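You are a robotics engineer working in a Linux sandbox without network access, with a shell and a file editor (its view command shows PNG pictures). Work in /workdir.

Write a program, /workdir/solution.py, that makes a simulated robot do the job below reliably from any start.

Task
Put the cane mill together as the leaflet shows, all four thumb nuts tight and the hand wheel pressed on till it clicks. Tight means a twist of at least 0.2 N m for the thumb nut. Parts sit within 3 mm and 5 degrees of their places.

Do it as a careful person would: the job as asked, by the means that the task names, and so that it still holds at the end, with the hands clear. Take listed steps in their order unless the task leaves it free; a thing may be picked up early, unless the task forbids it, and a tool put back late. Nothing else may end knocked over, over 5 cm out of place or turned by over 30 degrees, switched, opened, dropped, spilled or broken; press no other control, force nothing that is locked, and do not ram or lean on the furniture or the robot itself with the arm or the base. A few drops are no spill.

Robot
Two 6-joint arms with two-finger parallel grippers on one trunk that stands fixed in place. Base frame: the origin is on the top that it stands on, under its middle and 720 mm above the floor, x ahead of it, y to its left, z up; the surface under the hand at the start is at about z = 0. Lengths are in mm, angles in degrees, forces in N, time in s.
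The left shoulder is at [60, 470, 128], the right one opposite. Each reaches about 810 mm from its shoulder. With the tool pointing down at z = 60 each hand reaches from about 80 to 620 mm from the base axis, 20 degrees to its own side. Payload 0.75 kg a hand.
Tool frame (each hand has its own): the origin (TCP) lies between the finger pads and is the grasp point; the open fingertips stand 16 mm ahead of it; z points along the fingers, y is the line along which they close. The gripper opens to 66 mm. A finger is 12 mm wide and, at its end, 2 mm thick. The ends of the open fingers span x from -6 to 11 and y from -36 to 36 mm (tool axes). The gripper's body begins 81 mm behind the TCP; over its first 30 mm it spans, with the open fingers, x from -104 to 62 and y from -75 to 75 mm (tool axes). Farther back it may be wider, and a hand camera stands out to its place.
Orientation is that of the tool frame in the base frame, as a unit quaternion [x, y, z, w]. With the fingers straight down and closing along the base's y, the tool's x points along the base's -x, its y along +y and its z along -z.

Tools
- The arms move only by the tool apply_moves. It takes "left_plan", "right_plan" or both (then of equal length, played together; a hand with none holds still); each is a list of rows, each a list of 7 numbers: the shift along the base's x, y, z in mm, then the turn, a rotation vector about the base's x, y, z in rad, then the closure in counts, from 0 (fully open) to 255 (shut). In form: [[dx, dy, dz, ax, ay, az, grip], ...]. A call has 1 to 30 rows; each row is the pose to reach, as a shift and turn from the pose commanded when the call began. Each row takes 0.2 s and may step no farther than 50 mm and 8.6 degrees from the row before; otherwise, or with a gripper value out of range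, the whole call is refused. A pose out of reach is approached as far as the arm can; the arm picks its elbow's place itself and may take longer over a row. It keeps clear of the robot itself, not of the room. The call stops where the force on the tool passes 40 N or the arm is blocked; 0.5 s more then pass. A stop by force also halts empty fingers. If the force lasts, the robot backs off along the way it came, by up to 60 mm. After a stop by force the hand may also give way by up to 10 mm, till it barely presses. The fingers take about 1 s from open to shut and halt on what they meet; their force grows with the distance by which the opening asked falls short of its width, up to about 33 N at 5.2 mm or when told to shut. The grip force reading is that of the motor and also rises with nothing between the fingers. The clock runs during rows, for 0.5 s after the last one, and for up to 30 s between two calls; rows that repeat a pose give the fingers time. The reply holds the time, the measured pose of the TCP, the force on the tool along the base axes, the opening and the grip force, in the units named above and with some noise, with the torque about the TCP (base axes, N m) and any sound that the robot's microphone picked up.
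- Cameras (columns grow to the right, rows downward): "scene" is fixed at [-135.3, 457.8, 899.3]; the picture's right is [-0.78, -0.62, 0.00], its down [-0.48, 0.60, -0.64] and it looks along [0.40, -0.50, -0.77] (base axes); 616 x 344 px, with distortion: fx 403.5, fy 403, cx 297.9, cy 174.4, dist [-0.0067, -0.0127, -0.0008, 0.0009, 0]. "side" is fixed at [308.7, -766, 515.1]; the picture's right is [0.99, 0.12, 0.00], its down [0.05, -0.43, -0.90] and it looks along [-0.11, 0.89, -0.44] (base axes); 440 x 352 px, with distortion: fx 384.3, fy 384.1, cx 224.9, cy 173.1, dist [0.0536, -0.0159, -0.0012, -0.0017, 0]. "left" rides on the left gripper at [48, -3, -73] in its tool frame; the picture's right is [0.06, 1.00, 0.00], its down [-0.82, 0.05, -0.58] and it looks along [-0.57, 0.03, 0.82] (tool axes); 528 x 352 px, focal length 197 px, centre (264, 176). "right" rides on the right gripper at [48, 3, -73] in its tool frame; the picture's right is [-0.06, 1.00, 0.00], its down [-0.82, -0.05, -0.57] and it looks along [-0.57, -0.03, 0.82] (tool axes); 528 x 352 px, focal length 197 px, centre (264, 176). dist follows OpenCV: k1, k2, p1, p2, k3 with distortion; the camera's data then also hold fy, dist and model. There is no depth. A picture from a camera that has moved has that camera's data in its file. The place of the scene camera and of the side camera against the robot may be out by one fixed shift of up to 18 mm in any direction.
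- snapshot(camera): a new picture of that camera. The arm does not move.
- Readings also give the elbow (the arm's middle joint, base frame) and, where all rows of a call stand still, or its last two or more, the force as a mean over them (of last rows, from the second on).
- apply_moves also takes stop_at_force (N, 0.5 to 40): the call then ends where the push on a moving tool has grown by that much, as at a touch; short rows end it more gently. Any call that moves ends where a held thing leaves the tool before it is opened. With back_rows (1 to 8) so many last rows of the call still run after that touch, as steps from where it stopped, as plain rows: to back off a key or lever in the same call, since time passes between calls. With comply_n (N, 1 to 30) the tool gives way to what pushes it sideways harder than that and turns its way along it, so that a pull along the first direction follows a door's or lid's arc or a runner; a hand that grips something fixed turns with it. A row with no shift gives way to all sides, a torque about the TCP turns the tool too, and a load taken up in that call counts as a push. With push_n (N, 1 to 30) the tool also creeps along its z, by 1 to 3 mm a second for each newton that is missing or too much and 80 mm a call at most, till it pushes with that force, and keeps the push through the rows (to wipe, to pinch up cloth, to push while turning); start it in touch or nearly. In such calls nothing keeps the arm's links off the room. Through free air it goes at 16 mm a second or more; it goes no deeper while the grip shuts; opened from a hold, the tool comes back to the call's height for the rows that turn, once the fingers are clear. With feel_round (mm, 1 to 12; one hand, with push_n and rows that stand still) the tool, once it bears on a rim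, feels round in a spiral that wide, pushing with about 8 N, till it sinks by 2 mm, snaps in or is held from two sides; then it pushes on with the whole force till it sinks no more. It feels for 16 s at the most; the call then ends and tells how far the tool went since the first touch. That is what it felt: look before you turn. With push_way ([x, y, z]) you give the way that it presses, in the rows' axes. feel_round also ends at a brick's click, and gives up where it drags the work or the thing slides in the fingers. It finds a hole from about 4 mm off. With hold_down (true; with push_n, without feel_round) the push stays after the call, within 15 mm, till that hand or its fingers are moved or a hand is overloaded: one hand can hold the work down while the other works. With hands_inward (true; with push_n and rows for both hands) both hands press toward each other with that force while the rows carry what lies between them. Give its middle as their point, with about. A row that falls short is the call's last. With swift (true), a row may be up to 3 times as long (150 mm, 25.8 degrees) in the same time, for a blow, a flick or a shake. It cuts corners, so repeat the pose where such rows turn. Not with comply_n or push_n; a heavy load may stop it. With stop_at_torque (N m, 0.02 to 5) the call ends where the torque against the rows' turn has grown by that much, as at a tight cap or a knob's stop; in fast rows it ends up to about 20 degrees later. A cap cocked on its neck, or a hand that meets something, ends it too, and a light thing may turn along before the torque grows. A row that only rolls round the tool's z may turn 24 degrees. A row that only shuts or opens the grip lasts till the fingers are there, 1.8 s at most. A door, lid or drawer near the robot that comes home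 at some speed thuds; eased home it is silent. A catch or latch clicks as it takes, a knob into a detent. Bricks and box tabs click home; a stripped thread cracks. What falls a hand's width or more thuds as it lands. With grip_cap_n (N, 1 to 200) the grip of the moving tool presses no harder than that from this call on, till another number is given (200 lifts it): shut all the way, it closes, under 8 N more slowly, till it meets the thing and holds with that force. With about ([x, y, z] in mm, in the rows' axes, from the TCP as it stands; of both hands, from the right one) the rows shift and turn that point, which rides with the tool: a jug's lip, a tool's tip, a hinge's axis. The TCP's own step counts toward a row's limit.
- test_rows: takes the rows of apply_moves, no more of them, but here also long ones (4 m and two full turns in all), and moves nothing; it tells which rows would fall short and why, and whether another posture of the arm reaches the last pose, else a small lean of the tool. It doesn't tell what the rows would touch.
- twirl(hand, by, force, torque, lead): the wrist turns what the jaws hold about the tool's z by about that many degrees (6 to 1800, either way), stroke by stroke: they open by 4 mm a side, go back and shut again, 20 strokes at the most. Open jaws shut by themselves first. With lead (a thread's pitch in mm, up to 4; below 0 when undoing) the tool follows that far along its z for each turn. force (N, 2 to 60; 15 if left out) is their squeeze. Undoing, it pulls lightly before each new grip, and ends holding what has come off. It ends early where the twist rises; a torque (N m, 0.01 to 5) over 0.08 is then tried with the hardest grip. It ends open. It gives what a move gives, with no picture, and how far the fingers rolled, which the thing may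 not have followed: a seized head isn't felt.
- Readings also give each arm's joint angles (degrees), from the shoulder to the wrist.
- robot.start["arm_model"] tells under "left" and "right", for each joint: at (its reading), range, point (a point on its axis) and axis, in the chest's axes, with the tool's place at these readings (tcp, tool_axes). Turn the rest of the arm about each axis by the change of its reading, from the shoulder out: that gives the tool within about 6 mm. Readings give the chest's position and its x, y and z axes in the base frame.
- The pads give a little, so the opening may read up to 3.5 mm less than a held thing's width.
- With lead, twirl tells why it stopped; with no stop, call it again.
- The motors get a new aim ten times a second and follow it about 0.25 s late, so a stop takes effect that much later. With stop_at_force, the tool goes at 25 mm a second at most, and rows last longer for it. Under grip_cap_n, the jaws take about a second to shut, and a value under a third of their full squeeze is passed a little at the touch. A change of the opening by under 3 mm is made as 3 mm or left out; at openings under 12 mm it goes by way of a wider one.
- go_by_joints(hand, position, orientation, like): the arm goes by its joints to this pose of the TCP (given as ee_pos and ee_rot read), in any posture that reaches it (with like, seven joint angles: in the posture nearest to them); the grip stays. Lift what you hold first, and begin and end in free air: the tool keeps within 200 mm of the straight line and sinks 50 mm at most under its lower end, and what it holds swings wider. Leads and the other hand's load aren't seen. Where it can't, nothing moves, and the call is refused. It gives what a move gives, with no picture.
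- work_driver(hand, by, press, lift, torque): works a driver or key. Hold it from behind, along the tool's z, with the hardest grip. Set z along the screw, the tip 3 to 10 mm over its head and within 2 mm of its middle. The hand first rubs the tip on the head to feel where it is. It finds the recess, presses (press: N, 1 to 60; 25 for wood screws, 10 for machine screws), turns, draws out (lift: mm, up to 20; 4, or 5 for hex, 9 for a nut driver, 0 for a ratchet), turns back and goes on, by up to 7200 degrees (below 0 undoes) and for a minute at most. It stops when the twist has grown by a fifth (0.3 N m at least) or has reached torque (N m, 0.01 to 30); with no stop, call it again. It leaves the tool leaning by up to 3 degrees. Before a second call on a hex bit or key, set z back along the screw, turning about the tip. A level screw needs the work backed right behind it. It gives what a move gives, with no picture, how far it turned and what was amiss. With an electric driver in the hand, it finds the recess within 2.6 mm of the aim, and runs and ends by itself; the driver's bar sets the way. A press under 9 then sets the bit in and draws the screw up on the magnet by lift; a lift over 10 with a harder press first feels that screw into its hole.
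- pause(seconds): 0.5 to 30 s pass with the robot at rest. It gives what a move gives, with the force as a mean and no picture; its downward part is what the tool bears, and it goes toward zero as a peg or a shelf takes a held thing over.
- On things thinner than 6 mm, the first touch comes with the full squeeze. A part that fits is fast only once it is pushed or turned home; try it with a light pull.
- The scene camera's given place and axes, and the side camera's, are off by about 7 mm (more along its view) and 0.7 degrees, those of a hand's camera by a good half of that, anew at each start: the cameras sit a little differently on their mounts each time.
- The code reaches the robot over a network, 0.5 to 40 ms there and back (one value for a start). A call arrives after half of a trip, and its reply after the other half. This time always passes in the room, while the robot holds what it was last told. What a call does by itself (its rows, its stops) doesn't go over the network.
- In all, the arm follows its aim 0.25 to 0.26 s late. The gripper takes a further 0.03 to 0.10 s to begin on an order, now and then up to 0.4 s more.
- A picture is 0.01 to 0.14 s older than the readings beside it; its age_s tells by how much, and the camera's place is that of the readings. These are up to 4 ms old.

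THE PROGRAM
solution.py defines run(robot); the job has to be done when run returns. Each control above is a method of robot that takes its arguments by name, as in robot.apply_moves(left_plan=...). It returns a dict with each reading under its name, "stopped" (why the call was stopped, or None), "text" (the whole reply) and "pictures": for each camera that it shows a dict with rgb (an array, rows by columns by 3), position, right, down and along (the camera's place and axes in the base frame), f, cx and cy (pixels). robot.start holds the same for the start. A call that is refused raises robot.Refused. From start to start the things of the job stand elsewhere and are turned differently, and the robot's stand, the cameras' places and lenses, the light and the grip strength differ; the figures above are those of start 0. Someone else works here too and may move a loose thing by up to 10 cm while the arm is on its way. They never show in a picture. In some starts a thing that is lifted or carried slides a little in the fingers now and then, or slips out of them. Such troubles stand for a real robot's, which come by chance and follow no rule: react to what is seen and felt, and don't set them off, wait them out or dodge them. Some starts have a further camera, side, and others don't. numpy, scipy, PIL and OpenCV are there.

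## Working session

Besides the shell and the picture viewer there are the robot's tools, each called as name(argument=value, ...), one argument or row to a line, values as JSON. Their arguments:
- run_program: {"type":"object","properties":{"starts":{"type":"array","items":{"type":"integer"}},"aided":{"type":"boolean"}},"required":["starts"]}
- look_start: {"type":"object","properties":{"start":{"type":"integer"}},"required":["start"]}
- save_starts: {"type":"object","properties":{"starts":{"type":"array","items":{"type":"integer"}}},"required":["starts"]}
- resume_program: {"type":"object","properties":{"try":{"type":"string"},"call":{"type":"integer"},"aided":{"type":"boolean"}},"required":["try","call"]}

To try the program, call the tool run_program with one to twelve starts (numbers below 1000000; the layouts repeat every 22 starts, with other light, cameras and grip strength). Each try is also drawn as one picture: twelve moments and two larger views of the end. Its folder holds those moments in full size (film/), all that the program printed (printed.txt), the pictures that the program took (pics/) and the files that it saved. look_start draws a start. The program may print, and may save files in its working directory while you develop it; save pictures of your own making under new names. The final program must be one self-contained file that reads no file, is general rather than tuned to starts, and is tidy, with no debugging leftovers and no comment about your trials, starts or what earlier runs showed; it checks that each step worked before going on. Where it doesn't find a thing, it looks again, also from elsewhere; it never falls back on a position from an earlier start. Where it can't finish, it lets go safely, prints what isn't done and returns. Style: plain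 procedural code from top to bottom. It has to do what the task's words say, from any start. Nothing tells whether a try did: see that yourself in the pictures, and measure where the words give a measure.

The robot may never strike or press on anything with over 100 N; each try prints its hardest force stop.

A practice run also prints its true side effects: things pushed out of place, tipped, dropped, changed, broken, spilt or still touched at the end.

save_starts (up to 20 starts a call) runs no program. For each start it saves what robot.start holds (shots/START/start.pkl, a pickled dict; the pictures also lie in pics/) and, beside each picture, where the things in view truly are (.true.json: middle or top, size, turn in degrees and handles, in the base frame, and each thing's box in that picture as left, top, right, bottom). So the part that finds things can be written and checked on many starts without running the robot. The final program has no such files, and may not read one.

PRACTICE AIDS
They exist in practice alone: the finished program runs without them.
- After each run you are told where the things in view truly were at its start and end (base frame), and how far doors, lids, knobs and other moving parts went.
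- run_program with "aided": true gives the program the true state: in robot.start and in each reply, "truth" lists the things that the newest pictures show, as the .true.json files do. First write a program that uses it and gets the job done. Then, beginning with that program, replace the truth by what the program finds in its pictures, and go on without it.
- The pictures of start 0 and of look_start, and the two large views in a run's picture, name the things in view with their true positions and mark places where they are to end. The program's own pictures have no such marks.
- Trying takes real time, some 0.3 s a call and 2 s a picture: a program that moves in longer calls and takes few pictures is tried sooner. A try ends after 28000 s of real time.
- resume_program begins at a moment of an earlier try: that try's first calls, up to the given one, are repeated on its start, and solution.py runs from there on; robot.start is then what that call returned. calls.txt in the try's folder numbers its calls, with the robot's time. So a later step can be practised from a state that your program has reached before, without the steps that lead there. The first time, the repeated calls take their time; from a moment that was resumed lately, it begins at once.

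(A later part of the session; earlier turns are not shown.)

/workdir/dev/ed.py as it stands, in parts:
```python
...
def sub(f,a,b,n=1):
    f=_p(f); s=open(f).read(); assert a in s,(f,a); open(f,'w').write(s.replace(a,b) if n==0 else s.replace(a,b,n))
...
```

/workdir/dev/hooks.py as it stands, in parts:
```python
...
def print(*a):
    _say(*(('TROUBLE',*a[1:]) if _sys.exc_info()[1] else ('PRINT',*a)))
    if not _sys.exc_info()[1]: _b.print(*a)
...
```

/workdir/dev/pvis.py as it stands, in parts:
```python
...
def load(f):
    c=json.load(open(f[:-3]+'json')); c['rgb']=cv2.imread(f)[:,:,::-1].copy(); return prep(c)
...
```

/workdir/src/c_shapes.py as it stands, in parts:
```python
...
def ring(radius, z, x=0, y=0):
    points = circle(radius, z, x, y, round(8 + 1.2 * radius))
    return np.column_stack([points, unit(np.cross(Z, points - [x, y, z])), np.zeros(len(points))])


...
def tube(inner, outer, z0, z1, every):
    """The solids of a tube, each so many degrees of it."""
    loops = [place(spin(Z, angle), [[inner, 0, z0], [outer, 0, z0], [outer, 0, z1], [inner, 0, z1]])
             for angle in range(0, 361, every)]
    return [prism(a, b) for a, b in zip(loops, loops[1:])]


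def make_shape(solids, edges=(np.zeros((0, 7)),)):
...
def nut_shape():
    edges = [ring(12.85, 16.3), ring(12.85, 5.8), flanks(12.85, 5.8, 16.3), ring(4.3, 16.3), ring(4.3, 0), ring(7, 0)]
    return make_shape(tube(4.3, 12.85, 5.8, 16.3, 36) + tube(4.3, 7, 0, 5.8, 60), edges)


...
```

```bash
cd /workdir; cat src/j_task.py src/k_nuts.py src/l_run.py
```

```text
# ---------------------------------------------------------------- taking and leaving things

def confirm(arm, thing):
    """Looks, and makes sure that the thing is about where it should be. One that is held or fitted may be hidden."""
    look(arm, thing)
    if not thing.seen and (thing.seen is False or thing.parent is None):
        thing.lost = thing.parent is None
        raise RuntimeError(f"the {thing.kind} isn't seen where it should be")


def grasp(thing, plan, approach=ABOVE, way=Z):
    """Comes from that far along that way, looking as it goes, and shuts the fingers on the thing.

    A grip that fails costs more from then on.
    """
    arm, grip = plan.arm, plan.grip

    def over(height):
        return pose(height * way) @ where(thing) @ grip.at @ grip.skew

    grip.cost += 2
    use(arm)
    set_opening(arm, grip.opening)
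    travel(arm, over(approach))
    if thing.parent is None:
        loosen(thing, resting_doubt(thing.kind, 3, 3))
    confirm(arm, thing)
    for height in np.arange(22, approach - 10, 25)[::-1]:
        home_in(arm, over(height), 3, tries=4)
    confirm(arm, thing)
    need(clearances(arm, over(0), 22 * way, arm.opening - 4, obstacles(but=thing)).min() > 0,
         f"there is no room for the fingers round the {thing.kind}")
    home_in(arm, over(8), 2.5, tries=4, point=PINCH)
    home_in(arm, over(0), 1.8, point=PINCH)
    set_opening(arm, 0)
    need(max(grip.width - 4, 0.6) < arm.opening < grip.width + 3, f"the fingers missed the {thing.kind}")
    thing.grip, grip.cost = grip, grip.cost - 2
    attach(thing, arm, spread(1.5, 2.5))


def pick_up(thing, plan, home):
    """Lifts the thing; home is where it goes if it has to be put down."""
    thing.home = home
    grasp(thing, plan)
    glide(plan.arm, shift(0, 0, ABOVE) @ where(plan.arm))
    confirm(plan.arm, thing)


def let_go(thing, parent, at, doubt, away):
    """Opens the fingers and backs off; the thing should then have about that pose on that parent."""
    arm = thing.parent
    set_opening(arm, arm.opening + 12)
    attach(thing, parent, doubt)
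    thing.local = at
    retreat(arm, away)
    look(arm, thing)


def set_down(thing, goal):
    arm = thing.parent

    def over(height):
        return shift(0, 0, height) @ goal @ inverse(thing.local)

    travel(arm, over(ABOVE))
    look(arm)
    for height, mm in ((20, 3), (8, 2.5), (0, 2)):
        home_in(arm, over(height), mm, tries=4, point=thing.local[:3, 3])
    let_go(thing, None, settled(thing.kind, where(thing)), resting_doubt(thing.kind, 4, 4), ABOVE * Z)


# ---------------------------------------------------------------- putting parts in their seats
# A seat is a pose in the frame's axes. A part goes in against the direction out, over the last
# entry mm; one that is let go drop mm short slides home by itself.

def make_step(name, kind, seat, entry, drop=0.0, gate=None, out=Z):
    turns = range(0, 360, 18) if kind in ROUND else (0, 180)
    return SimpleNamespace(name=name, kind=kind, seats=[seat @ spin(Z, angle) for angle in turns], seat=seat,
                           entry=entry, drop=drop, gate=gate, out=out, thing=None)


ROUND = ("short roller", "long roller", "nut", "wheel")
THREAD_TOP, COVER_TOP, PITCH = 155.0, 144.2, 1.25
PAN = make_step("juice pan", "pan", shift(0, 0, BASE_TOP), 143, gate=63)
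SHORT_ROLLER = make_step("short roller", "short roller", shift(0, 0, CHEEK_TOP) @ spin(X, -90), 108, gate=28)
BLOCKS = [make_step(hand + " block", "block", shift(0, 40 * SIDE[hand], CHEEK_TOP), 87, 4) for hand in HANDS[::-1]]
LONG_ROLLER = make_step("long roller", "long roller", shift(0, 0, 117) @ spin(X, -90), 66, gate=28)
SADDLES = [make_step(hand + " saddle", "saddle", shift(0, 40 * SIDE[hand], 117), 45, 10) for hand in HANDS]
COVER = make_step("cover", "cover", shift(0, 0, 141), 21)
NUTS = [make_step(f"thumb nut {1 + index}", "nut", shift(*STUDS[stud], THREAD_TOP), STUD_TOP - THREAD_TOP)
        for index, stud in enumerate((0, 3, 1, 2))]
WHEEL = make_step("hand wheel", "wheel", shift(0, -59.8, 117) @ spin(X, 90), 20, out=-Y)


def on_frame(thing):
    return inverse(where(world.frame)) @ where(thing)


def misfit(step):
    """How far out of its seat the part still is, how far beside it, and by how many degrees it is turned."""
    off = gap(step.seat, on_frame(step.thing))
    if step.kind in ROUND:
        off[3:] = np.arccos(np.clip(step.seat[:3, 2] @ on_frame(step.thing)[:3, 2], -1, 1)) * X
    height = off[:3] @ step.out
    return height, np.linalg.norm(off[:3] - height * step.out), np.degrees(np.linalg.norm(off[3:]))


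def way_out(step):
    return where(world.frame)[:3, :3] @ step.out


def tool_for(step, height, aside=np.zeros(3)):
    """The tool's pose that holds the part so far out of its seat."""
    return where(world.frame) @ pose(height * step.out + aside) @ step.seat @ inverse(step.thing.local)


def fetch(step):
    """Picks the part up in a grip that lets it go to its seat; where there is none, by way of another spot."""
    if step.thing and step.thing.parent and step.thing.grip is step.grip:
        return
    frame, step.grip = where(world.frame), None
    goals = [frame @ pose(step.drop * step.out) @ seat for seat in step.seats]
    away = (step.entry + 15 - step.drop) * way_out(step)
    loose = [thing for thing in world.things if thing.kind == step.kind and not thing.parent]
    step.thing = thing = step.thing or min(loose, key=lambda thing: apart(where(thing), goals[0])[0])
    for _ in range(3):
        if thing.parent:
            set_down(thing, thing.home)
        plan = plan_carry(thing, where(thing), goals, GRIPS[step.kind], away)
        if plan:
            step.arm, step.grip, step.seat = plan.arm, plan.grip, pose(-step.drop * step.out) @ inverse(frame) @ plan.goal
            return pick_up(thing, plan, where(thing))
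        stopover = plan_stopover(thing, goals, away)
        need(stopover, f"no hand can take the {step.kind}")
        pick_up(thing, stopover, stopover.goal)
    raise RuntimeError(f"no hand can bring the {step.kind} to its seat")


def feel_in(step, depth):
    """Presses the part on lightly until it is that near its seat, trying round about where it sticks."""
    before, stuck = np.inf, 0
    for _ in range(22):
        height = misfit(step)[0]
        if height < depth:
            return True
        stuck, before = (stuck + 1 if height > before - 0.7 else 0), height
        aside = min(stuck // 3, 2) * spin(step.out, 137 * stuck)[:3, 0]
        press(step.thing.parent, tool_for(step, max(height - (1 if stuck else 3), depth - 1), aside), -way_out(step), 5)
    return False


def enter(step):
    """Brings the part before its seat. One with holes is then felt onto its studs or its shaft."""
    thing, arm = step.thing, step.thing.parent
    travel(arm, tool_for(step, step.entry + 16))
    loosen(world.frame, resting_doubt("frame", 1, 0.5))
    confirm(arm, thing)
    world.frame.lost = world.frame.seen is False
    need(not world.frame.lost, "the frame isn't where it was")
    away = (step.entry - step.drop) * way_out(step)
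    if clearances(arm, tool_for(step, step.drop), away, arm.opening, obstacles(but=thing)).min() < -1.5:
        set_down(thing, thing.home)
        raise RuntimeError(f"the {step.kind} has slid too far in the fingers")
    home_in(arm, tool_for(step, step.entry + 8), 2.5, tries=5, point=thing.local[:3, 3])
    look(arm)
    if not step.gate:
        depth = step.entry - (10 if step is WHEEL else 4.5)
        feel_in(step, depth)
        look(arm)
        need(misfit(step)[0] < depth + 1.5 and misfit(step)[1] < 5.5, f"the {step.kind} doesn't go on")


def descend(step, height):
    """Takes the part down to that height over its seat, in short stretches, feeling its way past each snag."""
    for _ in range(12):
        left = misfit(step)[0] - height
        if left < 2:
            return
        stretch = min(left, 30, 0.6 * left + 1 if left < 20 else left - 6)
        glide(step.thing.parent, tool_for(step, height + left - stretch), stop_at_force=16)
        still = misfit(step)[0] - height
        if still > max(left - 0.6 * stretch, 3) and not feel_in(step, height + max(still - 3, 2.5)):
            return


def lower(step):
    """Takes the part down to its seat. One that goes between the cheeks is lined up again just above them."""
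    arm = step.thing.parent
    if step.gate and misfit(step)[0] > step.gate:
        descend(step, step.gate)
        look(arm)
        home_in(arm, tool_for(step, step.gate), 1.8, tries=6, point=step.thing.local[:3, 3])
    for _ in range(2):
        if misfit(step)[0] > step.drop + 2:
            descend(step, step.drop)
            look(arm)
    for _ in range(6 if "roller" in step.kind else 0):
        if misfit(step)[1] > 1.2:
            glide(arm, tool_for(step, 0.5))
    need(misfit(step)[0] < step.drop + 3.5 and misfit(step)[1] < 5, f"the {step.kind} doesn't go down")


def sits(step):
    height, beside, degrees = misfit(step)
    return abs(height) < 3.5 and beside < (2.4 if "roller" in step.kind else 3.5) and degrees < 7


def fit(step):
    """Puts a part into its seat from above, or mends how it sits there."""
    if step.thing and step.thing.parent is world.frame:
        grasp(step.thing, step, max(step.entry + 15, ABOVE))
    else:
        fetch(step)
        enter(step)
    if step.kind != "nut":
        lower(step)
    doubt = spread([0.6, 2.0 if step.gate else 0.6, 1 + step.drop / 5], 1.5)
    let_go(step.thing, world.frame, step.seat, doubt, max(step.entry + 12 - misfit(step)[0], 35) * Z)
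    if not step.thing.seen:
        look_over(where(step.thing)[:3, 3], 2, step.thing)
    step.thing.lost = not step.thing.seen
    need(step.thing.seen, f"the {step.kind} isn't seen in its seat")
    need(sits(step), f"the {step.kind} doesn't sit right")


def found_on_way_in(step):
    """Whether a part that went missing near its seat is in it, or caught on its way in."""
    thing = step.thing
    for height, doubt in ((0, 2), (step.entry / 2, step.entry / 3)) if misfit(step)[1] < 30 else ():
        attach(thing, world.frame, spread(1 + doubt * abs(step.out), 2))
        thing.local = pose(height * step.out) @ step.seat
        look_over(where(thing)[:3, 3], 3, thing)
        if thing.seen:
            thing.lost = False
            return True
    return False
# ---------------------------------------------------------------- the thumb nuts

NUT_OPENING, NUT_GRIP_HEIGHT, TIGHT = 39.0, 18.5, 0.2


def spindle(arm):
    return np.degrees(joints_now(arm)[5])


def over_nut(arm, step, angle, height=0.0):
    """The tool's pose upright on the nut's axis, with the last joint at that angle."""
    z = np.clip(on_frame(step.thing)[2, 3], COVER_TOP, STUD_TOP) + NUT_GRIP_HEIGHT + height
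    tool = where(world.frame) @ shift(*step.seat[:2, 3], z) @ DOWN
    return tool @ spin(Z, angle - np.degrees(joints_at(arm, tool)[5]))


def plan_strokes(step):
    """The hand that best turns the nut, and the widest span of its last joint that has room."""
    arm = min(world.arms.values(), key=lambda arm: strain_along(arm, over_nut(arm, step, 0), 30 * Z))
    others, spans = obstacles(but=step.thing), [[]]
    for angle in range(-150, 151, 10):
        if np.isfinite(crowding(arm, over_nut(arm, step, angle), 10 * Z, NUT_OPENING, others)):
            spans[-1].append(angle)
        else:
            spans.append([])
    span = max(spans, key=len)
    need(len(span) > 6, "there is no room to turn the nut")
    return arm, span[0], span[-1]


def grip_nut(arm, step, angle):
    """Lifts the open fingers off the cover, turns them to that angle, centres them on the nut and shuts them."""
    glide(arm, over_nut(arm, step, spindle(arm), 4))
    roll(arm, angle - spindle(arm))
    loosen(step.thing, spread([0.5, 0.5, 1.0], 1))
    look(arm, step.thing)
    home_in(arm, over_nut(arm, step, spindle(arm)), 2.0, 2.0, tries=6)
    set_opening(arm, 0)
    need(22 < arm.opening < 28, "the fingers missed the nut")


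def twist(arm, steps, enough=np.inf):
    """Turns on in small steps until the wrist bears enough torque. Tells how much it bore, with its own friction."""
    torques = [0.0, 0.0]
    while len(torques) < 2 + steps and min(torques[-2:]) < enough:
        roll(arm, 3)
        torques.append(-np.dot(world.reply[arm.hand + "_moment"], arm.reading[:3, 2]))
    return np.convolve(torques, [0.5, 0.5]).max()


def tighten(step):
    """Runs the nut down stroke by stroke, then nips it up and measures the twist that it takes."""
    arm, first, last = plan_strokes(step)
    use(arm)
    set_opening(arm, NUT_OPENING)
    travel(arm, over_nut(arm, step, first, 35))
    aim_afresh(arm)
    friction = twist(arm, 4)
    confirm(arm, step.thing)
    home_in(arm, over_nut(arm, step, spindle(arm), 14), 2.5, 2.0, tries=4)
    torque, seated = 0.0, on_frame(step.thing)[2, 3] < COVER_TOP + 2.5
    for count in range(6 + 5400 // (last - first)):
        grip_nut(arm, step, first + (count % 3 * 7 if seated else 0))
        torque = twist(arm, 7, friction + TIGHT + 0.06) - friction if seated else 0.0
        if torque < 0.07:
            angle, low = spindle(arm), on_frame(step.thing)[2, 3] < COVER_TOP + 3.5
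            seated = not roll(arm, last - angle, PITCH * (last - angle) / 360, 11 if low else 20, stop_at_torque=0.15)
            step.thing.local = shift(0, 0, -PITCH * (spindle(arm) - angle) / 360) @ step.thing.local
        set_opening(arm, NUT_OPENING)
        if torque > TIGHT + 0.02:
            break
    retreat(arm, 35 * Z)
    look(arm, step.thing)
    need(torque > TIGHT + 0.02, "the nut doesn't get tight")
    need(on_frame(step.thing)[2, 3] < COVER_TOP + 3.5, "the nut binds before it is down")


# ---------------------------------------------------------------- the hand wheel

GEAR_FACE, ROLLER_PLAY = 62.4, 2.9


def back_roller(arm):
    """Sets the shut fingertips against the gear at the long roller's far end."""
    def behind(distance, angle):
        end = on_frame(LONG_ROLLER.thing)[1, 3] + GEAR_FACE
        return where(world.frame) @ shift(0, end + distance, 117) @ spin(X, 90) @ spin(Z, angle) @ shift(-PINCH[0], 0, -16)

    away, others = -45 * way_out(WHEEL), obstacles(arm)
    angle = min(range(0, 360, 15), key=lambda angle: strain_along(arm, behind(13, angle), away * [1, 1, 0])
                + crowding(arm, behind(13, angle), away, 0, others))
    set_opening(arm, 40)
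    travel(arm, behind(50, angle))
    look(arm, LONG_ROLLER.thing)
    set_opening(arm, 0)
    home_in(arm, behind(15, angle), 3, tries=4)
    home_in(arm, behind(2, angle), 3, tries=4)


def clicked():
    """Whether the wheel was heard to snap home, and not to pop off since."""
    return max(world.heard.rfind("snap"), world.heard.rfind("click")) > world.heard.rfind("pop")


def squeeze_wheel(step):
    """Slides the wheel onto the long roller and squeezes it ever harder between the two hands until it clicks."""
    arm, other = sorted(world.arms.values(), key=lambda arm: arm is not step.arm)
    enter(step)
    back_roller(other)
    inward, backing = as_read(arm, -way_out(step)), as_read(other, way_out(step))
    call("apply_moves", **{hand + "_plan": [[0, 0, 0, 0, 0, 0, 255]] * 8 for hand in HANDS}, push_n=6, hands_inward=True)
    for force in np.minimum(np.arange(10, 46, 2), 35):
        if not clicked():
            bear((arm, force * inward), (other, force * backing))
    for force in (12, 4, 0):
        bear((arm, force * inward), (other, force * backing))
    retreat(other, -45 * way_out(step))
    need(clicked(), "the wheel doesn't click home")


def centre_roller(step):
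    """Pulls the wheel lightly until its roller meets the stop, and pushes it from there to the middle of its play."""
    arm, inward = step.arm, as_read(step.arm, -way_out(step))
    for force in (6, 10, 10, 10, 10):
        bear((arm, -force * inward))
    step.thing.local = pose((ROLLER_PLAY - misfit(step)[0]) * way_out(step) @ where(arm)[:3, :3]) @ step.thing.local
    for _ in range(20):
        pushing = -force_on(arm) @ inward
        if misfit(step)[0] > 0.6 and pushing < 16:
            bear((arm, max(pushing + 2.5, 2) * inward))
    for _ in range(3):
        bear((arm, 0))
    LONG_ROLLER.thing.local = LONG_ROLLER.seat


def fit_wheel(step):
    """Presses the wheel on, or takes hold of it again where it is on, and leaves it and its roller in their places."""
    if step.thing and step.thing.parent is world.frame:
        grasp(step.thing, step, ABOVE, way_out(step))
    else:
        world.heard = world.heard if step.thing and step.thing.parent else ""
        fetch(step)
    if not clicked():
        squeeze_wheel(step)
    centre_roller(step)
    let_go(step.thing, world.frame, on_frame(step.thing), spread([0.6, 2, 0.6], 1.5), 50 * way_out(step))
    look_over(where(step.thing)[:3, 3], 2)
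    need(clicked() and abs(misfit(step)[0]) < 2, "the wheel doesn't sit right")
# ---------------------------------------------------------------- the job

STACK = [PAN, SHORT_ROLLER, *BLOCKS, LONG_ROLLER, *SADDLES, COVER]
JOB = ([(fit, step) for step in STACK] + [(action, step) for step in NUTS for action in (fit, tighten)]
       + [(tighten, step) for step in NUTS] + [(fit_wheel, WHEEL)])


def attempt(action, *arguments, **options):
    """Tells whether the action went through, and prints the trouble if it didn't."""
    try:
        action(*arguments, **options)
        return True
    except (RuntimeError, ValueError, world.robot.Refused) as trouble:
        print("Trouble:", str(trouble).split(";")[0])
        return False


def draw_back(step):
    """Gets the hands clear of the work; a part that isn't fast yet comes along."""
    for arm in world.arms.values():
        if apart(where(arm), rest_pose(arm))[0] > 40:
            aim_afresh(arm)
            if not held_by(arm):
                set_opening(arm, min(arm.opening + 12, 66))
                if rooms([(gripper_shape(round(arm.opening)), where(arm))], obstacles(arm), 16).min() < 15:
                    retreat(arm, -45 * where(arm)[:3, 2] if abs(where(arm)[2, 2]) < 0.4 else 45 * Z)
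            elif misfit(step)[1] < 15 and misfit(step)[0] < step.entry + 10 and not (step is WHEEL and clicked()):
                retreat(arm, (step.entry + 16 - misfit(step)[0]) * way_out(step))


def recover(step):
    """Draws back, and finds what has gone missing."""
    draw_back(step)
    for thing in [thing for thing in world.things if thing.lost]:
        if not (thing is step.thing and found_on_way_in(step)):
            find_again(thing)


def carry_out(action, step):
    return attempt(action, step) or any(attempt(recover, step) and attempt(action, step) for _ in range(7))


def let_go_safely(step):
    """Puts a part that is still held back where it was taken, or else down where it is."""
    attempt(draw_back, step)
    thing = step.thing
    if thing and is_arm(thing.parent) and not (step is WHEEL and clicked()):
        if not attempt(set_down, thing, thing.home) and is_arm(thing.parent):
            attempt(glide, thing.parent, shift(0, 0, -where(thing)[2, 3]) @ where(thing.parent), stop_at_force=12)
    if thing and is_arm(thing.parent):
        attempt(let_go, thing, None, where(thing), spread(5, 5), -45 * where(thing.parent)[:3, 2])


def assemble():
    while JOB and carry_out(*JOB[0]):
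        JOB.pop(0)
    if JOB:
        let_go_safely(JOB[0][1])


def unfold():
    """Takes the hands up and back from wherever they begin, and parks them."""
    for arm in world.arms.values():
        x, y, z = arm.reading[:3, 3]
        glide(arm, pose([min(x, 240), y, max(z, 250)], arm.reading[:3, :3]), 25)
    for arm in world.arms.values():
        park(arm)
        aim_afresh(arm)


def run(robot):
    world.robot, world.reply = robot, robot.start
    for hand in HANDS:
        add_arm(hand, robot.start)
    if any(attempt(unfold) for _ in range(3)) and any(attempt(survey) for _ in range(3)):
        assemble()
    for arm in world.arms.values():
        attempt(park, arm)
    undone = dict.fromkeys(step.name for _, step in JOB)
    print("Not done: " + ", ".join(undone) if undone else "The mill is put together.")
```

```bash
cd /workdir; cat dev/hooks.py dev/mk.sh dev/rep.py dev/tr.py dev/ed.py; ls dev
```

```text
import pickle as _pickle, time as _time, sys as _sys, os as _os
np.set_printoptions(precision=1, suppress=True, linewidth=200)
_N=[0]; _T0=_time.time(); _OUT=open('trace.txt','w'); _LOOKS=open('looks.pkl','wb')
import builtins as _b
def _say(*a): _b.print(f'{_N[0]:4d} {_time.time()-_T0:4.0f}s',*a,file=_OUT,flush=True)
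def _rel(t):
    T=inverse(where(world.frame))@where(t)
    if t.kind in('nut','wheel') or 'roller' in t.kind: return f'{T[:3,3]} ax{np.degrees(T[:3,2])}'
    return f'{T[:3,3]} t{np.degrees(T[:2,2])} y{(np.degrees(np.arctan2(T[1,0],T[0,0]))+90)%180-90:.1f}'
def _held():
    return ' '.join(f'{t.kind[:2]}{_rel(t)}' for t in world.things if is_arm(t.parent))
class _Log:
    def __init__(s,robot): s._r=robot; s.start=robot.start; s.Refused=robot.Refused
    def __getattr__(s,name):
        def call(**kw):
            r=getattr(s._r,name)(**kw)
            if name!='test_rows': _N[0]+=1
            s.last=r; return r
        return call
_KEYS=('clock','left','right','chest','stops so far')
_take=take_readings; _cur=[None]
def take_readings(r):
    _take(r); name,kw=_cur[0]; hs=[h for h in HANDS if h+'_plan' in kw or kw.get('hand')==h]
    opts={k:v for k,v in kw.items() if not k.endswith('_plan') and k not in('push_way','position','like','orientation','hand')}
    notes=[l for l in r['text'].split('\n') if (not l.startswith(_KEYS) or 'reach' in l) and l!=r['stopped']]
    st=(r['stopped'] or '').split(';')[0].replace('the force on the tool changed by as much as was asked','TOUCH').replace('the torque grew by the amount asked','grew').replace(' (the readings are from after the stop)','').replace('stopped in ','')
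    for h in hs or HANDS[:1]:
        rows=kw.get(h+'_plan',[[0]*7]); a=world.arms[h]
        _say('   ',name[:5] if name!='apply_moves' else '',h[0],len(rows),np.array(rows[-1][:3],float),'F',np.round(r[h+'_wrist_force']).astype(int),'w',a.opening,' '.join(f'{k[:7]}={v}' for k,v in opts.items()),_held() or where(a)[:3,3],'!' if (st and 'grew' not in st) or notes else '',st,' | '.join(notes))
_call=call
def call(name,**kw):
    _cur[0]=(name,kw); return _call(name,**kw)
_look=look
def look(arm,*a,**k):
    v=_look(arm,*a,**k)
    _pickle.dump((_N[0],arm.hand,v.at,v.focal,v.centre,[(t.kind,where(t),t.seen) for t in world.things],where(arm),arm.opening,cv2.imencode('.png',v.rgb)[1]),_LOOKS); _LOOKS.flush()
    _say('LOOK',arm.hand[0],' '.join(f"{t.kind[:2]}{'+' if t.seen else '-'}{t.match.quality*100:.0f}{'*' if t.parent is arm else ''}" for t in world.things if t.seen is not None),_held())
    return v
def _wrap(name,show=lambda r,a:''):
    if name not in globals(): return
    f=globals()[name]
    def g(*a,**k):
        t=_time.time(); r=f(*a,**k); _say(name.upper(),f'{_time.time()-t:.1f}s',show(r,a)); return r
    globals()[name]=g
def _plan(p,a): return p and f"{p.arm.hand} cost {p.cost:.1f} grip {p.grip.cost:.1f} skew {p.grip.skew[1,3]:.0f},{p.grip.skew[1,2]*57:.0f} z{(p.goal@p.grip.at)[:3,2]*57.3} goal {p.goal[:3,3]}"
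_wrap('plan_stopover',_plan)
_wrap('search',lambda r,a:f'{a[0]} '+(f'{r.quality:.2f} {r.at[:3,3]} {r.at[:3,2]}' if r else 'none'))
_wrap('pick_up',lambda r,a:f'{r} {a[0].kind} {_plan(a[1],0)} slip {gap(inverse(a[1].grip.at),a[0].local)*[1,1,1,57.3,57.3,57.3]}')
_wrap('let_go',lambda r,a:f'{a[0].kind} {a[0].seen} {_rel(a[0])} frame {where(world.frame)[:3,3]}')
_wrap('twist',lambda r,a:'%.2f'%r)
_wrap('plan_strokes',lambda r,a:f'{r[0].hand} {r[1:]}')
_wrap('found_on_way_in',lambda r,a:f'{r} {_rel(a[0].thing)}')
_wrap('find_again',lambda r,a:f'{a[0].kind} {where(a[0])[:3,3]} {_rel(a[0])}')
_ALL=[PAN,SHORT_ROLLER,*BLOCKS,LONG_ROLLER,*SADDLES,COVER,*NUTS,WHEEL]; _NJOB=len(JOB)
def _checkpoint():
    keep={k:v for k,v in vars(world).items() if k not in('robot','views','reply')}
    for t in world.things: t.match=None
    _pickle.dump((keep,[{k:v for k,v in vars(s).items() if k in('thing','seat','arm','grip','clicked')} for s in _ALL],_N[0],_NJOB-len(JOB)),open(f'cp{_N[0]}.pkl','wb'))
_carry_out=carry_out
def carry_out(action,step):
    _checkpoint(); _say('STEP',action.__name__,step.name)
    if globals().get('_STOP')==step.name: raise SystemExit
    r=_carry_out(action,step)
    if action.__name__!='fit' and step.thing: _say('DONE',_rel(step.thing))
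    return r
_recover=recover
def print(*a):
    _say(*(('TROUBLE',*a[1:]) if _sys.exc_info()[1] else ('PRINT',*a)))
    if not _sys.exc_info()[1]: _b.print(*a)
_run=run
def run(robot):
    robot=_Log(robot)
    try:
        if globals().get('_RESUME'):
            _cands=[_pickle.load(open(f,'rb')) for f in _RESUME]
            keep,steps,_N[0],*done=min(_cands,key=lambda c:sum(np.linalg.norm(c[0]['arms'][h].reading[:3,3]-robot.start[h+'_ee_pos']) for h in HANDS)); vars(world).update(keep); world.robot=robot; world.reply=robot.start
            for s,t in zip(_ALL,steps): vars(s).update(t if done else {'thing':t})
            for s in _ALL:
                for o in (s,s.thing):
                    if hasattr(o,'grip') and o.grip and not hasattr(o.grip,'skew'): o.grip.skew=np.eye(4); o.grip.opening=o.grip.width+20
            world.heard=getattr(world,'heard','')
            del JOB[:done[0] if done else sum(t is not None for t in steps)]
            for t in world.things: t.shape=SHAPES[t.kind]; t.lost=False
            for a in world.arms.values():
                if not hasattr(a,'aimed'): aim_afresh(a)
            assemble()
            for a in world.arms.values(): park(a)
        else: _run(robot)
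        _checkpoint()
    except SystemExit: pass
    except Exception:
        import traceback; e=_sys.exc_info(); _say('ERROR',repr(e[1]),[f'{f.name}:{f.lineno}' for f in traceback.extract_tb(e[2]) if f.name!='g'])
    _say('END')
#!/bin/bash
# usage: mk.sh [checkpoint|-] [stop step]
cd /workdir; : > /tmp/opts.py
[ -n "$1" ] && [ "$1" != - ] && echo "_RESUME=['/workdir/runs/'+f for f in '$1'.split(',')]" >> /tmp/opts.py
[ -n "$2" ] && echo "_STOP='$2'" >> /tmp/opts.py
python3 dev/build.py dev/hooks.py /tmp/opts.py $3 && python3 -m py_compile solution.py && rm -rf __pycache__
[ "$1" == - ] && python3 dev/smoke.py 2>&1 | tail -4
# rep.py RUNPREFIX... : troubles in short
import sys,re,glob
for pre in sys.argv[1:]:
  for d in sorted(glob.glob(f'/workdir/runs/{pre}*')):
    out=[]; step=''; tw=[]; fr=None; first=True; last=''; wheel=''
    for l in open(d+'/trace.txt'):
        m=re.match(r' *(\d+) +(\d+)s (.*)',l)
        if not m: continue
        n,b=m[1],re.sub(r' +',' ',m[3]).strip()
        if b.startswith('STEP'): step=' '.join(b.split()[1:]).replace('thumb ','').replace('fit ','').replace('fit_wheel hand ','')
        elif b.startswith('PLAN_STROKES'): first=True; tw.append('|')
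        elif b.startswith('TWIST'):
            v=float(b.split()[-1])
            if first: fr=v; first=False
            else: tw.append(f'{100*(v-fr):.0f}')
        elif b.startswith(('TROUBLE','ERROR','PRINT','FIND_AGAIN')):
            t=b.replace('TROUBLE ','').replace(' (the readings are from after the stop)','').replace('the force on the tool passed its limit','LIMIT').replace('stopped in ','')[:150]
            out.append(n if t==last else f'{n} {t}'); last=t
        elif 'heard' in b: out.append(f"{n} {step}:{b.split('heard:')[1][:30]}") if not out or not out[-1].startswith(n+' ') else 0
        elif b.startswith('LET_GO') and ' wheel ' in b: wheel=re.search(r'\[.*?\]',b)[0]
    print(d.split('/')[-1],f'{n} calls {m[2]}s twist',' '.join(tw).replace('| ','|').replace(' |','|'),'wheel',wheel)
    print('   ','; '.join(out))
# tr.py run [from to [level]] : level 0 events, 1 +looks, 2 all
import sys,re
run=sys.argv[1]; a=sys.argv[2:]+[None]*3; lo,hi,lv=int(a[0] or 0),int(a[1] or 99999),int(a[2] or 0)
for l in open(f'/workdir/runs/{run}/trace.txt'):
    l=l.rstrip(); m=re.match(r' *(\d+) +(\d+)s (.*)',l)
    if m:
        if not lo<=int(m[1])<=hi: continue
        b=m[3]
        if b.startswith('    ') and lv<2 and '!' not in b: continue
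        if b.startswith(('LOOK','SEARCH')) and lv<1: continue
        l=m[1]+(' '+m[2]+'s' if b.startswith(('STEP','END')) else '')+' '+b
    elif hi<9999: continue
    print(re.sub(r'\[ ','[',re.sub(r' +',' ',l)).replace('. ',' ').replace('.]',']').replace('-0 ','0 ')[:330])
def _p(f): return f if '/' in f else '/workdir/src/'+(f if f.endswith('.py') else f+'.py')
def sub(f,a,b,n=1):
    f=_p(f); s=open(f).read(); assert a in s,(f,a); open(f,'w').write(s.replace(a,b) if n==0 else s.replace(a,b,n))
def between(f,a,b,new):
    f=_p(f); s=open(f).read(); i=s.index(a); j=s.index(b,i) if b else len(s); open(f,'w').write(s[:i]+new+s[j:])
ba.py
ba0.pkl
base0.py
build.py
ed.py
geo.py
hooks.py
kin.py
lib.py
logwrap.py
mk.sh
mont.py
plot.py
pmodels.py
pvis.py
rep.py
rlog.py
see.py
smoke.py
t1.py
t10.py
t11.py
t12.py
t13.py
t14.py
t15.py
t16.py
t17.py
t18.py
t19.py
t2.py
t20.py
t21.py
t22.py
t23.py
t3.py
t4.py
t5.py
t6.py
t7.py
t8.py
t9.py
tr.py
```

```bash
cd /workdir/dev; python3 - <<'E'
from ed import *
sub('c_shapes','''ring(4.3, 16.3), ring(4.3, 0), ring(7, 0)]
    return make_shape(tube(4.3, 12.85, 5.8, 16.3, 36) + tube(4.3, 7, 0, 5.8, 60), edges)''','''ring(4.1, 16.3), ring(4.1, 0), ring(7, 0)]
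    return make_shape(tube(4.1, 12.85, 5.8, 16.3, 36) + tube(4.1, 7, 0, 5.8, 60), edges)''')
E
cd ..; cp -r src /tmp/src_v4; ls runs/042_start27 runs/042_start27/film; cat dev/smoke.py; cat dev/lib.py; cat dev/see.py; python3 -c "
import json;d=json.load(open('/workdir/shots/0/pics/000_scene.true.json'));print(json.dumps(d)[:2500])"
```

```text
runs/042_start27:
calls.txt
cp1019.pkl
cp110.pkl
cp143.pkl
cp178.pkl
cp210.pkl
cp278.pkl
cp313.pkl
cp33.pkl
cp343.pkl
cp372.pkl
cp466.pkl
cp498.pkl
cp595.pkl
cp624.pkl
cp72.pkl
cp720.pkl
cp749.pkl
cp856.pkl
cp883.pkl
cp927.pkl
cp954.pkl
cp979.pkl
film
film.png
looks.pkl
pics
printed.txt
solution.py
trace.txt

runs/042_start27/film:
00_0s.png
01_54s.png
02_128s.png
03_161s.png
04_229s.png
05_350s.png
06_482s.png
07_662s.png
08_906s.png
09_1062s.png
10_1245s.png
11_1432s.png
# runs solution.py against an ideal robot until the second snapshot; checks names too
import pickle,runpy,os,copy,numpy as np,ast,builtins,tempfile
from scipy.spatial.transform import Rotation as R
src=open('/workdir/solution.py').read(); tree=ast.parse(src)
defined=set(dir(builtins))
for n in ast.walk(tree):
    if isinstance(n,(ast.FunctionDef,ast.ClassDef)): defined.add(n.name)
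    elif isinstance(n,ast.arg): defined.add(n.arg)
    elif isinstance(n,ast.Name) and isinstance(n.ctx,ast.Store): defined.add(n.id)
    elif isinstance(n,ast.alias): defined.add((n.asname or n.name).split('.')[0])
    elif isinstance(n,ast.ExceptHandler) and n.name: defined.add(n.name)
print('undefined:',{n.id for n in ast.walk(tree) if isinstance(n,ast.Name) and n.id not in defined}-{'_RESUME'})
os.chdir(tempfile.mkdtemp())
class Robot:
    class Refused(Exception): pass
    start=pickle.load(open('/workdir/shots/1/start.pkl','rb')); now=dict(start,text='',stopped=None); shots=0
    def apply_moves(s,**k):
        s.now=dict(s.now)
        for h in('left','right'):
            if h+'_plan' in k:
                r=np.array(k[h+'_plan'][-1],float); s.now[h+'_ee_pos']=np.array(s.now[h+'_ee_pos'])+r[:3]
                s.now[h+'_ee_rot']=(R.from_rotvec(r[3:6])*R.from_quat(s.now[h+'_ee_rot'])).as_quat()
        return s.now
    def go_by_joints(s,**k): return s.now
    def snapshot(s,camera):
        s.shots+=1
        if s.shots>1: raise SystemExit
        return s.start
try: runpy.run_path('/workdir/solution.py')['run'](Robot())
except SystemExit: pass
print('smoke ok',[l.strip()[:200] for l in open('trace.txt') if 'ERROR' in l] if os.path.exists('trace.txt') else '')
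import glob,os,sys,pickle,json,time
os.environ.setdefault('OPENBLAS_NUM_THREADS','1')
for _f in sorted(glob.glob('/workdir/src/?_*.py')): exec(compile(open(_f).read(),_f,'exec'))
np.set_printoptions(precision=2,suppress=True,linewidth=170)
def rlog(run):
    out=[]
    with open(f'/workdir/{run}/log.pkl','rb') as f:
        while True:
            try: out.append(pickle.load(f))
            except Exception: return out
def reset():
    world.arms={};world.things=[];world.frame=None;world.covariance=np.zeros((0,0))
def draw(view,items,sc=2,blinds=(),crop=None):
    im=cv2.resize(view.rgb[:,:,::-1],None,fx=sc,fy=sc,interpolation=cv2.INTER_CUBIC)
    for i,(s,T) in enumerate(items):
        if not len(s.edges): continue
        P,_=edges_in_sight(view,s,T,[b for j,b in enumerate(items) if j!=i]+list(blinds))
        for p in project(view,place(T,P)):
            cv2.circle(im,(int(round(((p[0]+.5)*sc-.5)*4)),int(round(((p[1]+.5)*sc-.5)*4))),4,(255,0,255),-1,cv2.LINE_AA,2)
    return im[::-1,::-1].copy()
def mont(ims,cols,out='/tmp/m.png'):
    H=max(i.shape[0] for i in ims);W=max(i.shape[1] for i in ims)
    ims=[np.pad(i,((0,H-i.shape[0]),(0,W-i.shape[1]),(0,0))) for i in ims]
    while len(ims)%cols: ims.append(ims[0]*0)
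    cv2.imwrite(out,np.vstack([np.hstack(ims[i:i+cols]) for i in range(0,len(ims),cols)]))
LIE=spin(X,-90)
LAY=[('frame',shift(45,0,0)),('board',shift(0,0,0)),('wheel',shift(-65,-255,0)),('cover',shift(78,-255,0)),('pan',shift(76,160,0)),('block',shift(80,290,0)),('block',shift(80,235,0)),('saddle',shift(75,-152,0)),('saddle',shift(-60,-152,0)),
     ('long roller',shift(-35.5,234.5,23.5)@LIE),('short roller',shift(-109.5,222,23.5)@LIE)]+[('nut',shift(-97,y,0)) for y in(90,30,-30,-90)]
def board_truth(s):
    for f in glob.glob(f'/workdir/shots/{s%22}/pics/*.true.json'):
        for t in json.load(open(f))['things']:
            if t['name']=='cane mill board': return shift(*t['centre'][:2],12)@spin(Z,t['yaw']+90)
# see.py run call,call,... [cols] [scale] [crop] : overlay of what was believed after these looks
from lib import *
def looks(run):
    out={}
    with open(f'/workdir/runs/{run}/looks.pkl','rb') as f:
        while True:
            try: r=pickle.load(f); out[r[0]]=r
            except Exception: return out
def pic(run,n,h):
    fs=sorted(glob.glob(f'/workdir/runs/{run}/pics/*_{h}.png'),key=lambda f:abs(int(os.path.basename(f).split('_')[0])-n-1))
    return cv2.imread(fs[0])[:,:,::-1].copy()
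def view_of(run,rec):
    n,h,at,f,c,things,tool,opening=rec[:8]; rgb=cv2.imdecode(rec[8],1)
    lab=cv2.cvtColor(cv2.GaussianBlur(rgb.astype("f4"),(0,0),0.6)/255,cv2.COLOR_RGB2Lab); w=lab*np.float32([1,1.3,1.3])
    v=SimpleNamespace(at=at,focal=f,centre=c,size=np.array(rgb.shape[1::-1]),rgb=rgb,lab=lab,colours=colour_maps(lab),dx=cv2.Scharr(w,-1,1,0,scale=1/32),dy=cv2.Scharr(w,-1,0,1,scale=1/32))
    v.edge_maps=edge_maps(v); v.fingers=silhouette(v,[p for _,p in finger_solids(opening,-1)+finger_solids(opening,1)],tool)
    return v
if __name__=='__main__':
    run=sys.argv[1]; L=looks(run); ims=[]; a=sys.argv[3:]+[None]*4; sc=float(a[1] or 1.5)
    for n in sys.argv[2].split(','):
        plain=n.endswith('p'); n=int(n.rstrip('p')); n=min(L,key=lambda k:abs(k-n)); v=view_of(run,L[n])
        im=draw(v,[] if plain else [(SHAPES[k],T) for k,T,_ in L[n][5]],sc)
        if a[2]: x0,y0,x1,y1=[int(float(t)*sc) for t in a[2].split(',')]; im=im[y0:y1,x0:x1].copy()
        cv2.putText(im,str(n),(4,16),0,0.6,(0,255,255),2); ims.append(im)
    if os.path.exists('/tmp/m.png'): os.remove('/tmp/m.png')
    mont(ims,int(a[0] or 2))
{"time_s": 0.0, "things": [{"name": "cane mill frame", "centre": [266.0, -3.0, 93.0], "size": [190.0, 150.0, 161.0], "yaw": -94.0, "tilt": 0, "foot_top_z": [12.0, 173.0], "box": [241, 143, 331, 237]}, {"name": "short roller", "centre": [127.0, 234.0, 35.0], "size": [40.0, 40.0, 115.0], "yaw": -4.0, "tilt": 90, "foot_top_z": [14.0, 56.0], "box": [240, 274, 286, 321]}, {"name": "long roller", "centre": [201.0, 227.0, 35.0], "size": [40.0, 40.0, 143.0], "yaw": -4.0, "tilt": 90, "foot_top_z": [15.0, 55.0], "box": [214, 249, 268, 302]}, {"name": "juice pan", "centre": [307.0, 155.0, 24.0], "size": [60.0, 116.0, 24.0], "yaw": -94.0, "tilt": 0, "foot_top_z": [12.0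, 36.0], "box": [209, 206, 257, 251]}, {"name": "nylon block", "centre": [321.0, 284.0, 33.0], "size": [16.0, 80.0, 42.0], "yaw": -94.0, "tilt": 0, "foot_top_z": [12.0, 54.0], "box": [175, 244, 205, 277]}, {"name": "brass saddle", "centre": [286.0, -157.0, 24.0], "size": [16.0, 80.0, 24.0], "yaw": -94.0, "tilt": 0, "foot_top_z": [12.0, 36.0], "box": [303, 147, 328, 169]}, {"name": "nylon block", "centre": [317.0, 229.0, 33.0], "size": [16.0, 80.0, 42.0], "yaw": -94.0, "tilt": 0, "foot_top_z": [12.0, 54.0], "box": [193, 229, 223, 261]}, {"name": "brass saddle", "centre": [152.0, -148.0, 24.0], "size": [16.0, 80.0, 24.0], "yaw": -94.0, "tilt": 0, "foot_top_z": [12.0, 36.0], "box": [339, 172, 367, 195]}, {"name": "mill cover", "centre": [283.0, -260.0, 23.0], "size": [99.0, 80.0, 22.0], "yaw": -94.0, "tilt": 0, "foot_top_z": [12.0, 34.0], "box": [316, 125, 358, 157]}, {"name": "thumb nut", "centre": [131.0, 96.0, 20.0], "size": [27.0, 27.0, 16.0], "yaw": -94.0, "tilt": 0, "foot_top_z": [12.0, 28.0], "box": [298, 245, 310, 258]}, {"name": "thumb nut", "centre": [127.0, 36.0, 20.0], "size": [27.0, 27.0, 16.0], "yaw": -94.0, "tilt": 0, "foot_top_z": [12.0, 28.0], "box": [315, 230, 326, 241]}, {"name": "thumb nut", "centre": [123.0, -24.0, 20.0], "size": [27.0, 27.0, 16.0], "yaw": -94.0, "tilt": 0, "foot_top_z": [12.0, 28.0], "box": [330, 215, 341, 226]}, {"name": "thumb nut", "centre": [119.0, -84.0, 20.0], "size": [27.0, 27.0, 16.0], "yaw": -94.0, "tilt": 0, "foot_top_z": [12.0, 28.0], "box": [344, 201, 355, 211]}, {"name": "hand wheel", "centre": [140.0, -252.0, 41.0], "size": [115.0, 112.0, 58.0], "yaw": -94.0, "tilt": 0, "foot_top_z": [12.0, 70.0], "box": [356, 141, 397, 181]}, {"name": "cane mill leaflet", "centre": [497.0, 23.0, 333.0], "size": [420.0, 193.0, 265.0], "yaw":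 -88.0, "tilt": 0, "foot_top_z"
```

View /workdir/start0/pics/000_scene.png

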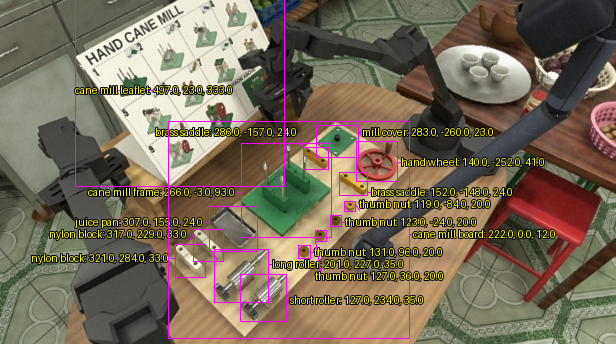

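```bash
cd /workdir; for r in runs/0{3,4}*; do [ -f $r/trace.txt ] && grep -H -B4 -m1 "slipped" $r/trace.txt | grep -v LOOK | tail -3 | sed 's/runs\///; s/\/trace.txt//; s/  */ /g' | cut -c1-230; done 2>/dev/null | head -60
```

```text
034_start3- 954 1160s r 1 [-0.1 -9.8 3. ] F [ 8 23 -1] w 25.6 wh[ -0.3 -63.6 116. ] ax[ -0.2 -57.3 0.1] 
034_start3- 955 1161s r 2 [ 1.5 -17.3 -0.2] F [-2 0 0] w 0.0 wh[ -0.9 -89.4 110. ] ax[ -0.4 -57.3 1. ] ! row 2 (right hand): the held thing left the tool 
034_start3: 955 1161s TROUBLE hand wheel: the wheel slipped out of the fingers
038_start16- 124 360s l 1 [ 0.8 -2.2 2.9] F [-1 0 0] w 15.2 [290.3 261.4 52.1] 
038_start16- 125 361s l 5 [ 1.8 -1.6 54.5] F [-1 0 -1] w 0.0 bl[ 36.7 234.6 49. ] t[ 0.1 -0.1] y-0.1 ! row 5 (left hand): the held thing left the tool 
038_start16: 125 361s TROUBLE the block slipped out of the fingers
041_start19- 695 740s l 1 [-2.6 1.7 1.7] F [-1 0 1] w 25.3 [140.4 13.9 33.1] 
041_start19- 696 742s l 5 [-5.4 -4. 59. ] F [0 2 0] w 0.0 nu[-120.1 14.6 51.2] ax[ 0.8 0.4 57.3] ! row 5 (left hand): the held thing left the tool 
041_start19: 696 742s TROUBLE the nut slipped out of the fingers
042_start24- 998 1328s r 1 [-0.7 1.3 -0.5] F [-1 -2 1] w 27.1 [ 138.1 -227.2 40.6] 
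042_start24- 999 1329s r 5 [ 0.5 1.7 53.8] F [-1 0 -2] w 0.0 wh[-109.9 -256.2 45.1] ax[-0.1 0.2 57.3] ! row 5 (right hand): the held thing left the tool 
042_start24: 999 1329s TROUBLE the wheel slipped out of the fingers
042_start27- 990 1429s PICK_UP 9.9s None wheel right cost 2.8 grip 0.0 skew 0,0 z[-0.7 57.3 0. ] goal [254.6 -26.2 129. ] slip [ 0.9 -0. -1.8 -0. -0.1 -0.2]
042_start27- 991 1435s r 30 [-18.7 115. 112.5] F [-1 -1 -2] w 0.0 wh[-190. -150.9 163.4] ax[ 39.8 -37.8 16.4] ! row 25 (right hand): the held thing left the tool 
042_start27: 991 1435s TROUBLE the wheel slipped out of the fingers
042_start31- 352 654s r 1 [-0.8 3.8 7.2] F [-3 -8 0] w 25.7 [119.2 5.2 33. ] 
042_start31- 353 655s r 5 [ 2.2 4.3 60.3] F [-1 -3 0] w 0.0 nu[-142.2 33.6 45.8] ax[ 0.1 -0.5 57.3] ! row 5 (right hand): the held thing left the tool 
042_start31: 353 655s TROUBLE the nut slipped out of the fingers
042_start38- 80 290s PICK_UP 14.3s None short roller left cost 4.6 grip 0.1 skew 0,0 z[ -9. -4.7 -56.4] goal [251.5 25.4 87.3] slip [ 0.2 0. -0.4 -0. 0.1 0. ]
042_start38- 81 294s l 19 [ 151.4 -231.7 129.8] F [ 1 -1 0] w 0.0 sh[-64.6 75.2 209.2] ax[ 1.2 57.3 0. ] ! row 11 (left hand): the held thing left the tool 
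042_start38: 81 294s TROUBLE the short roller slipped out of the fingers
```

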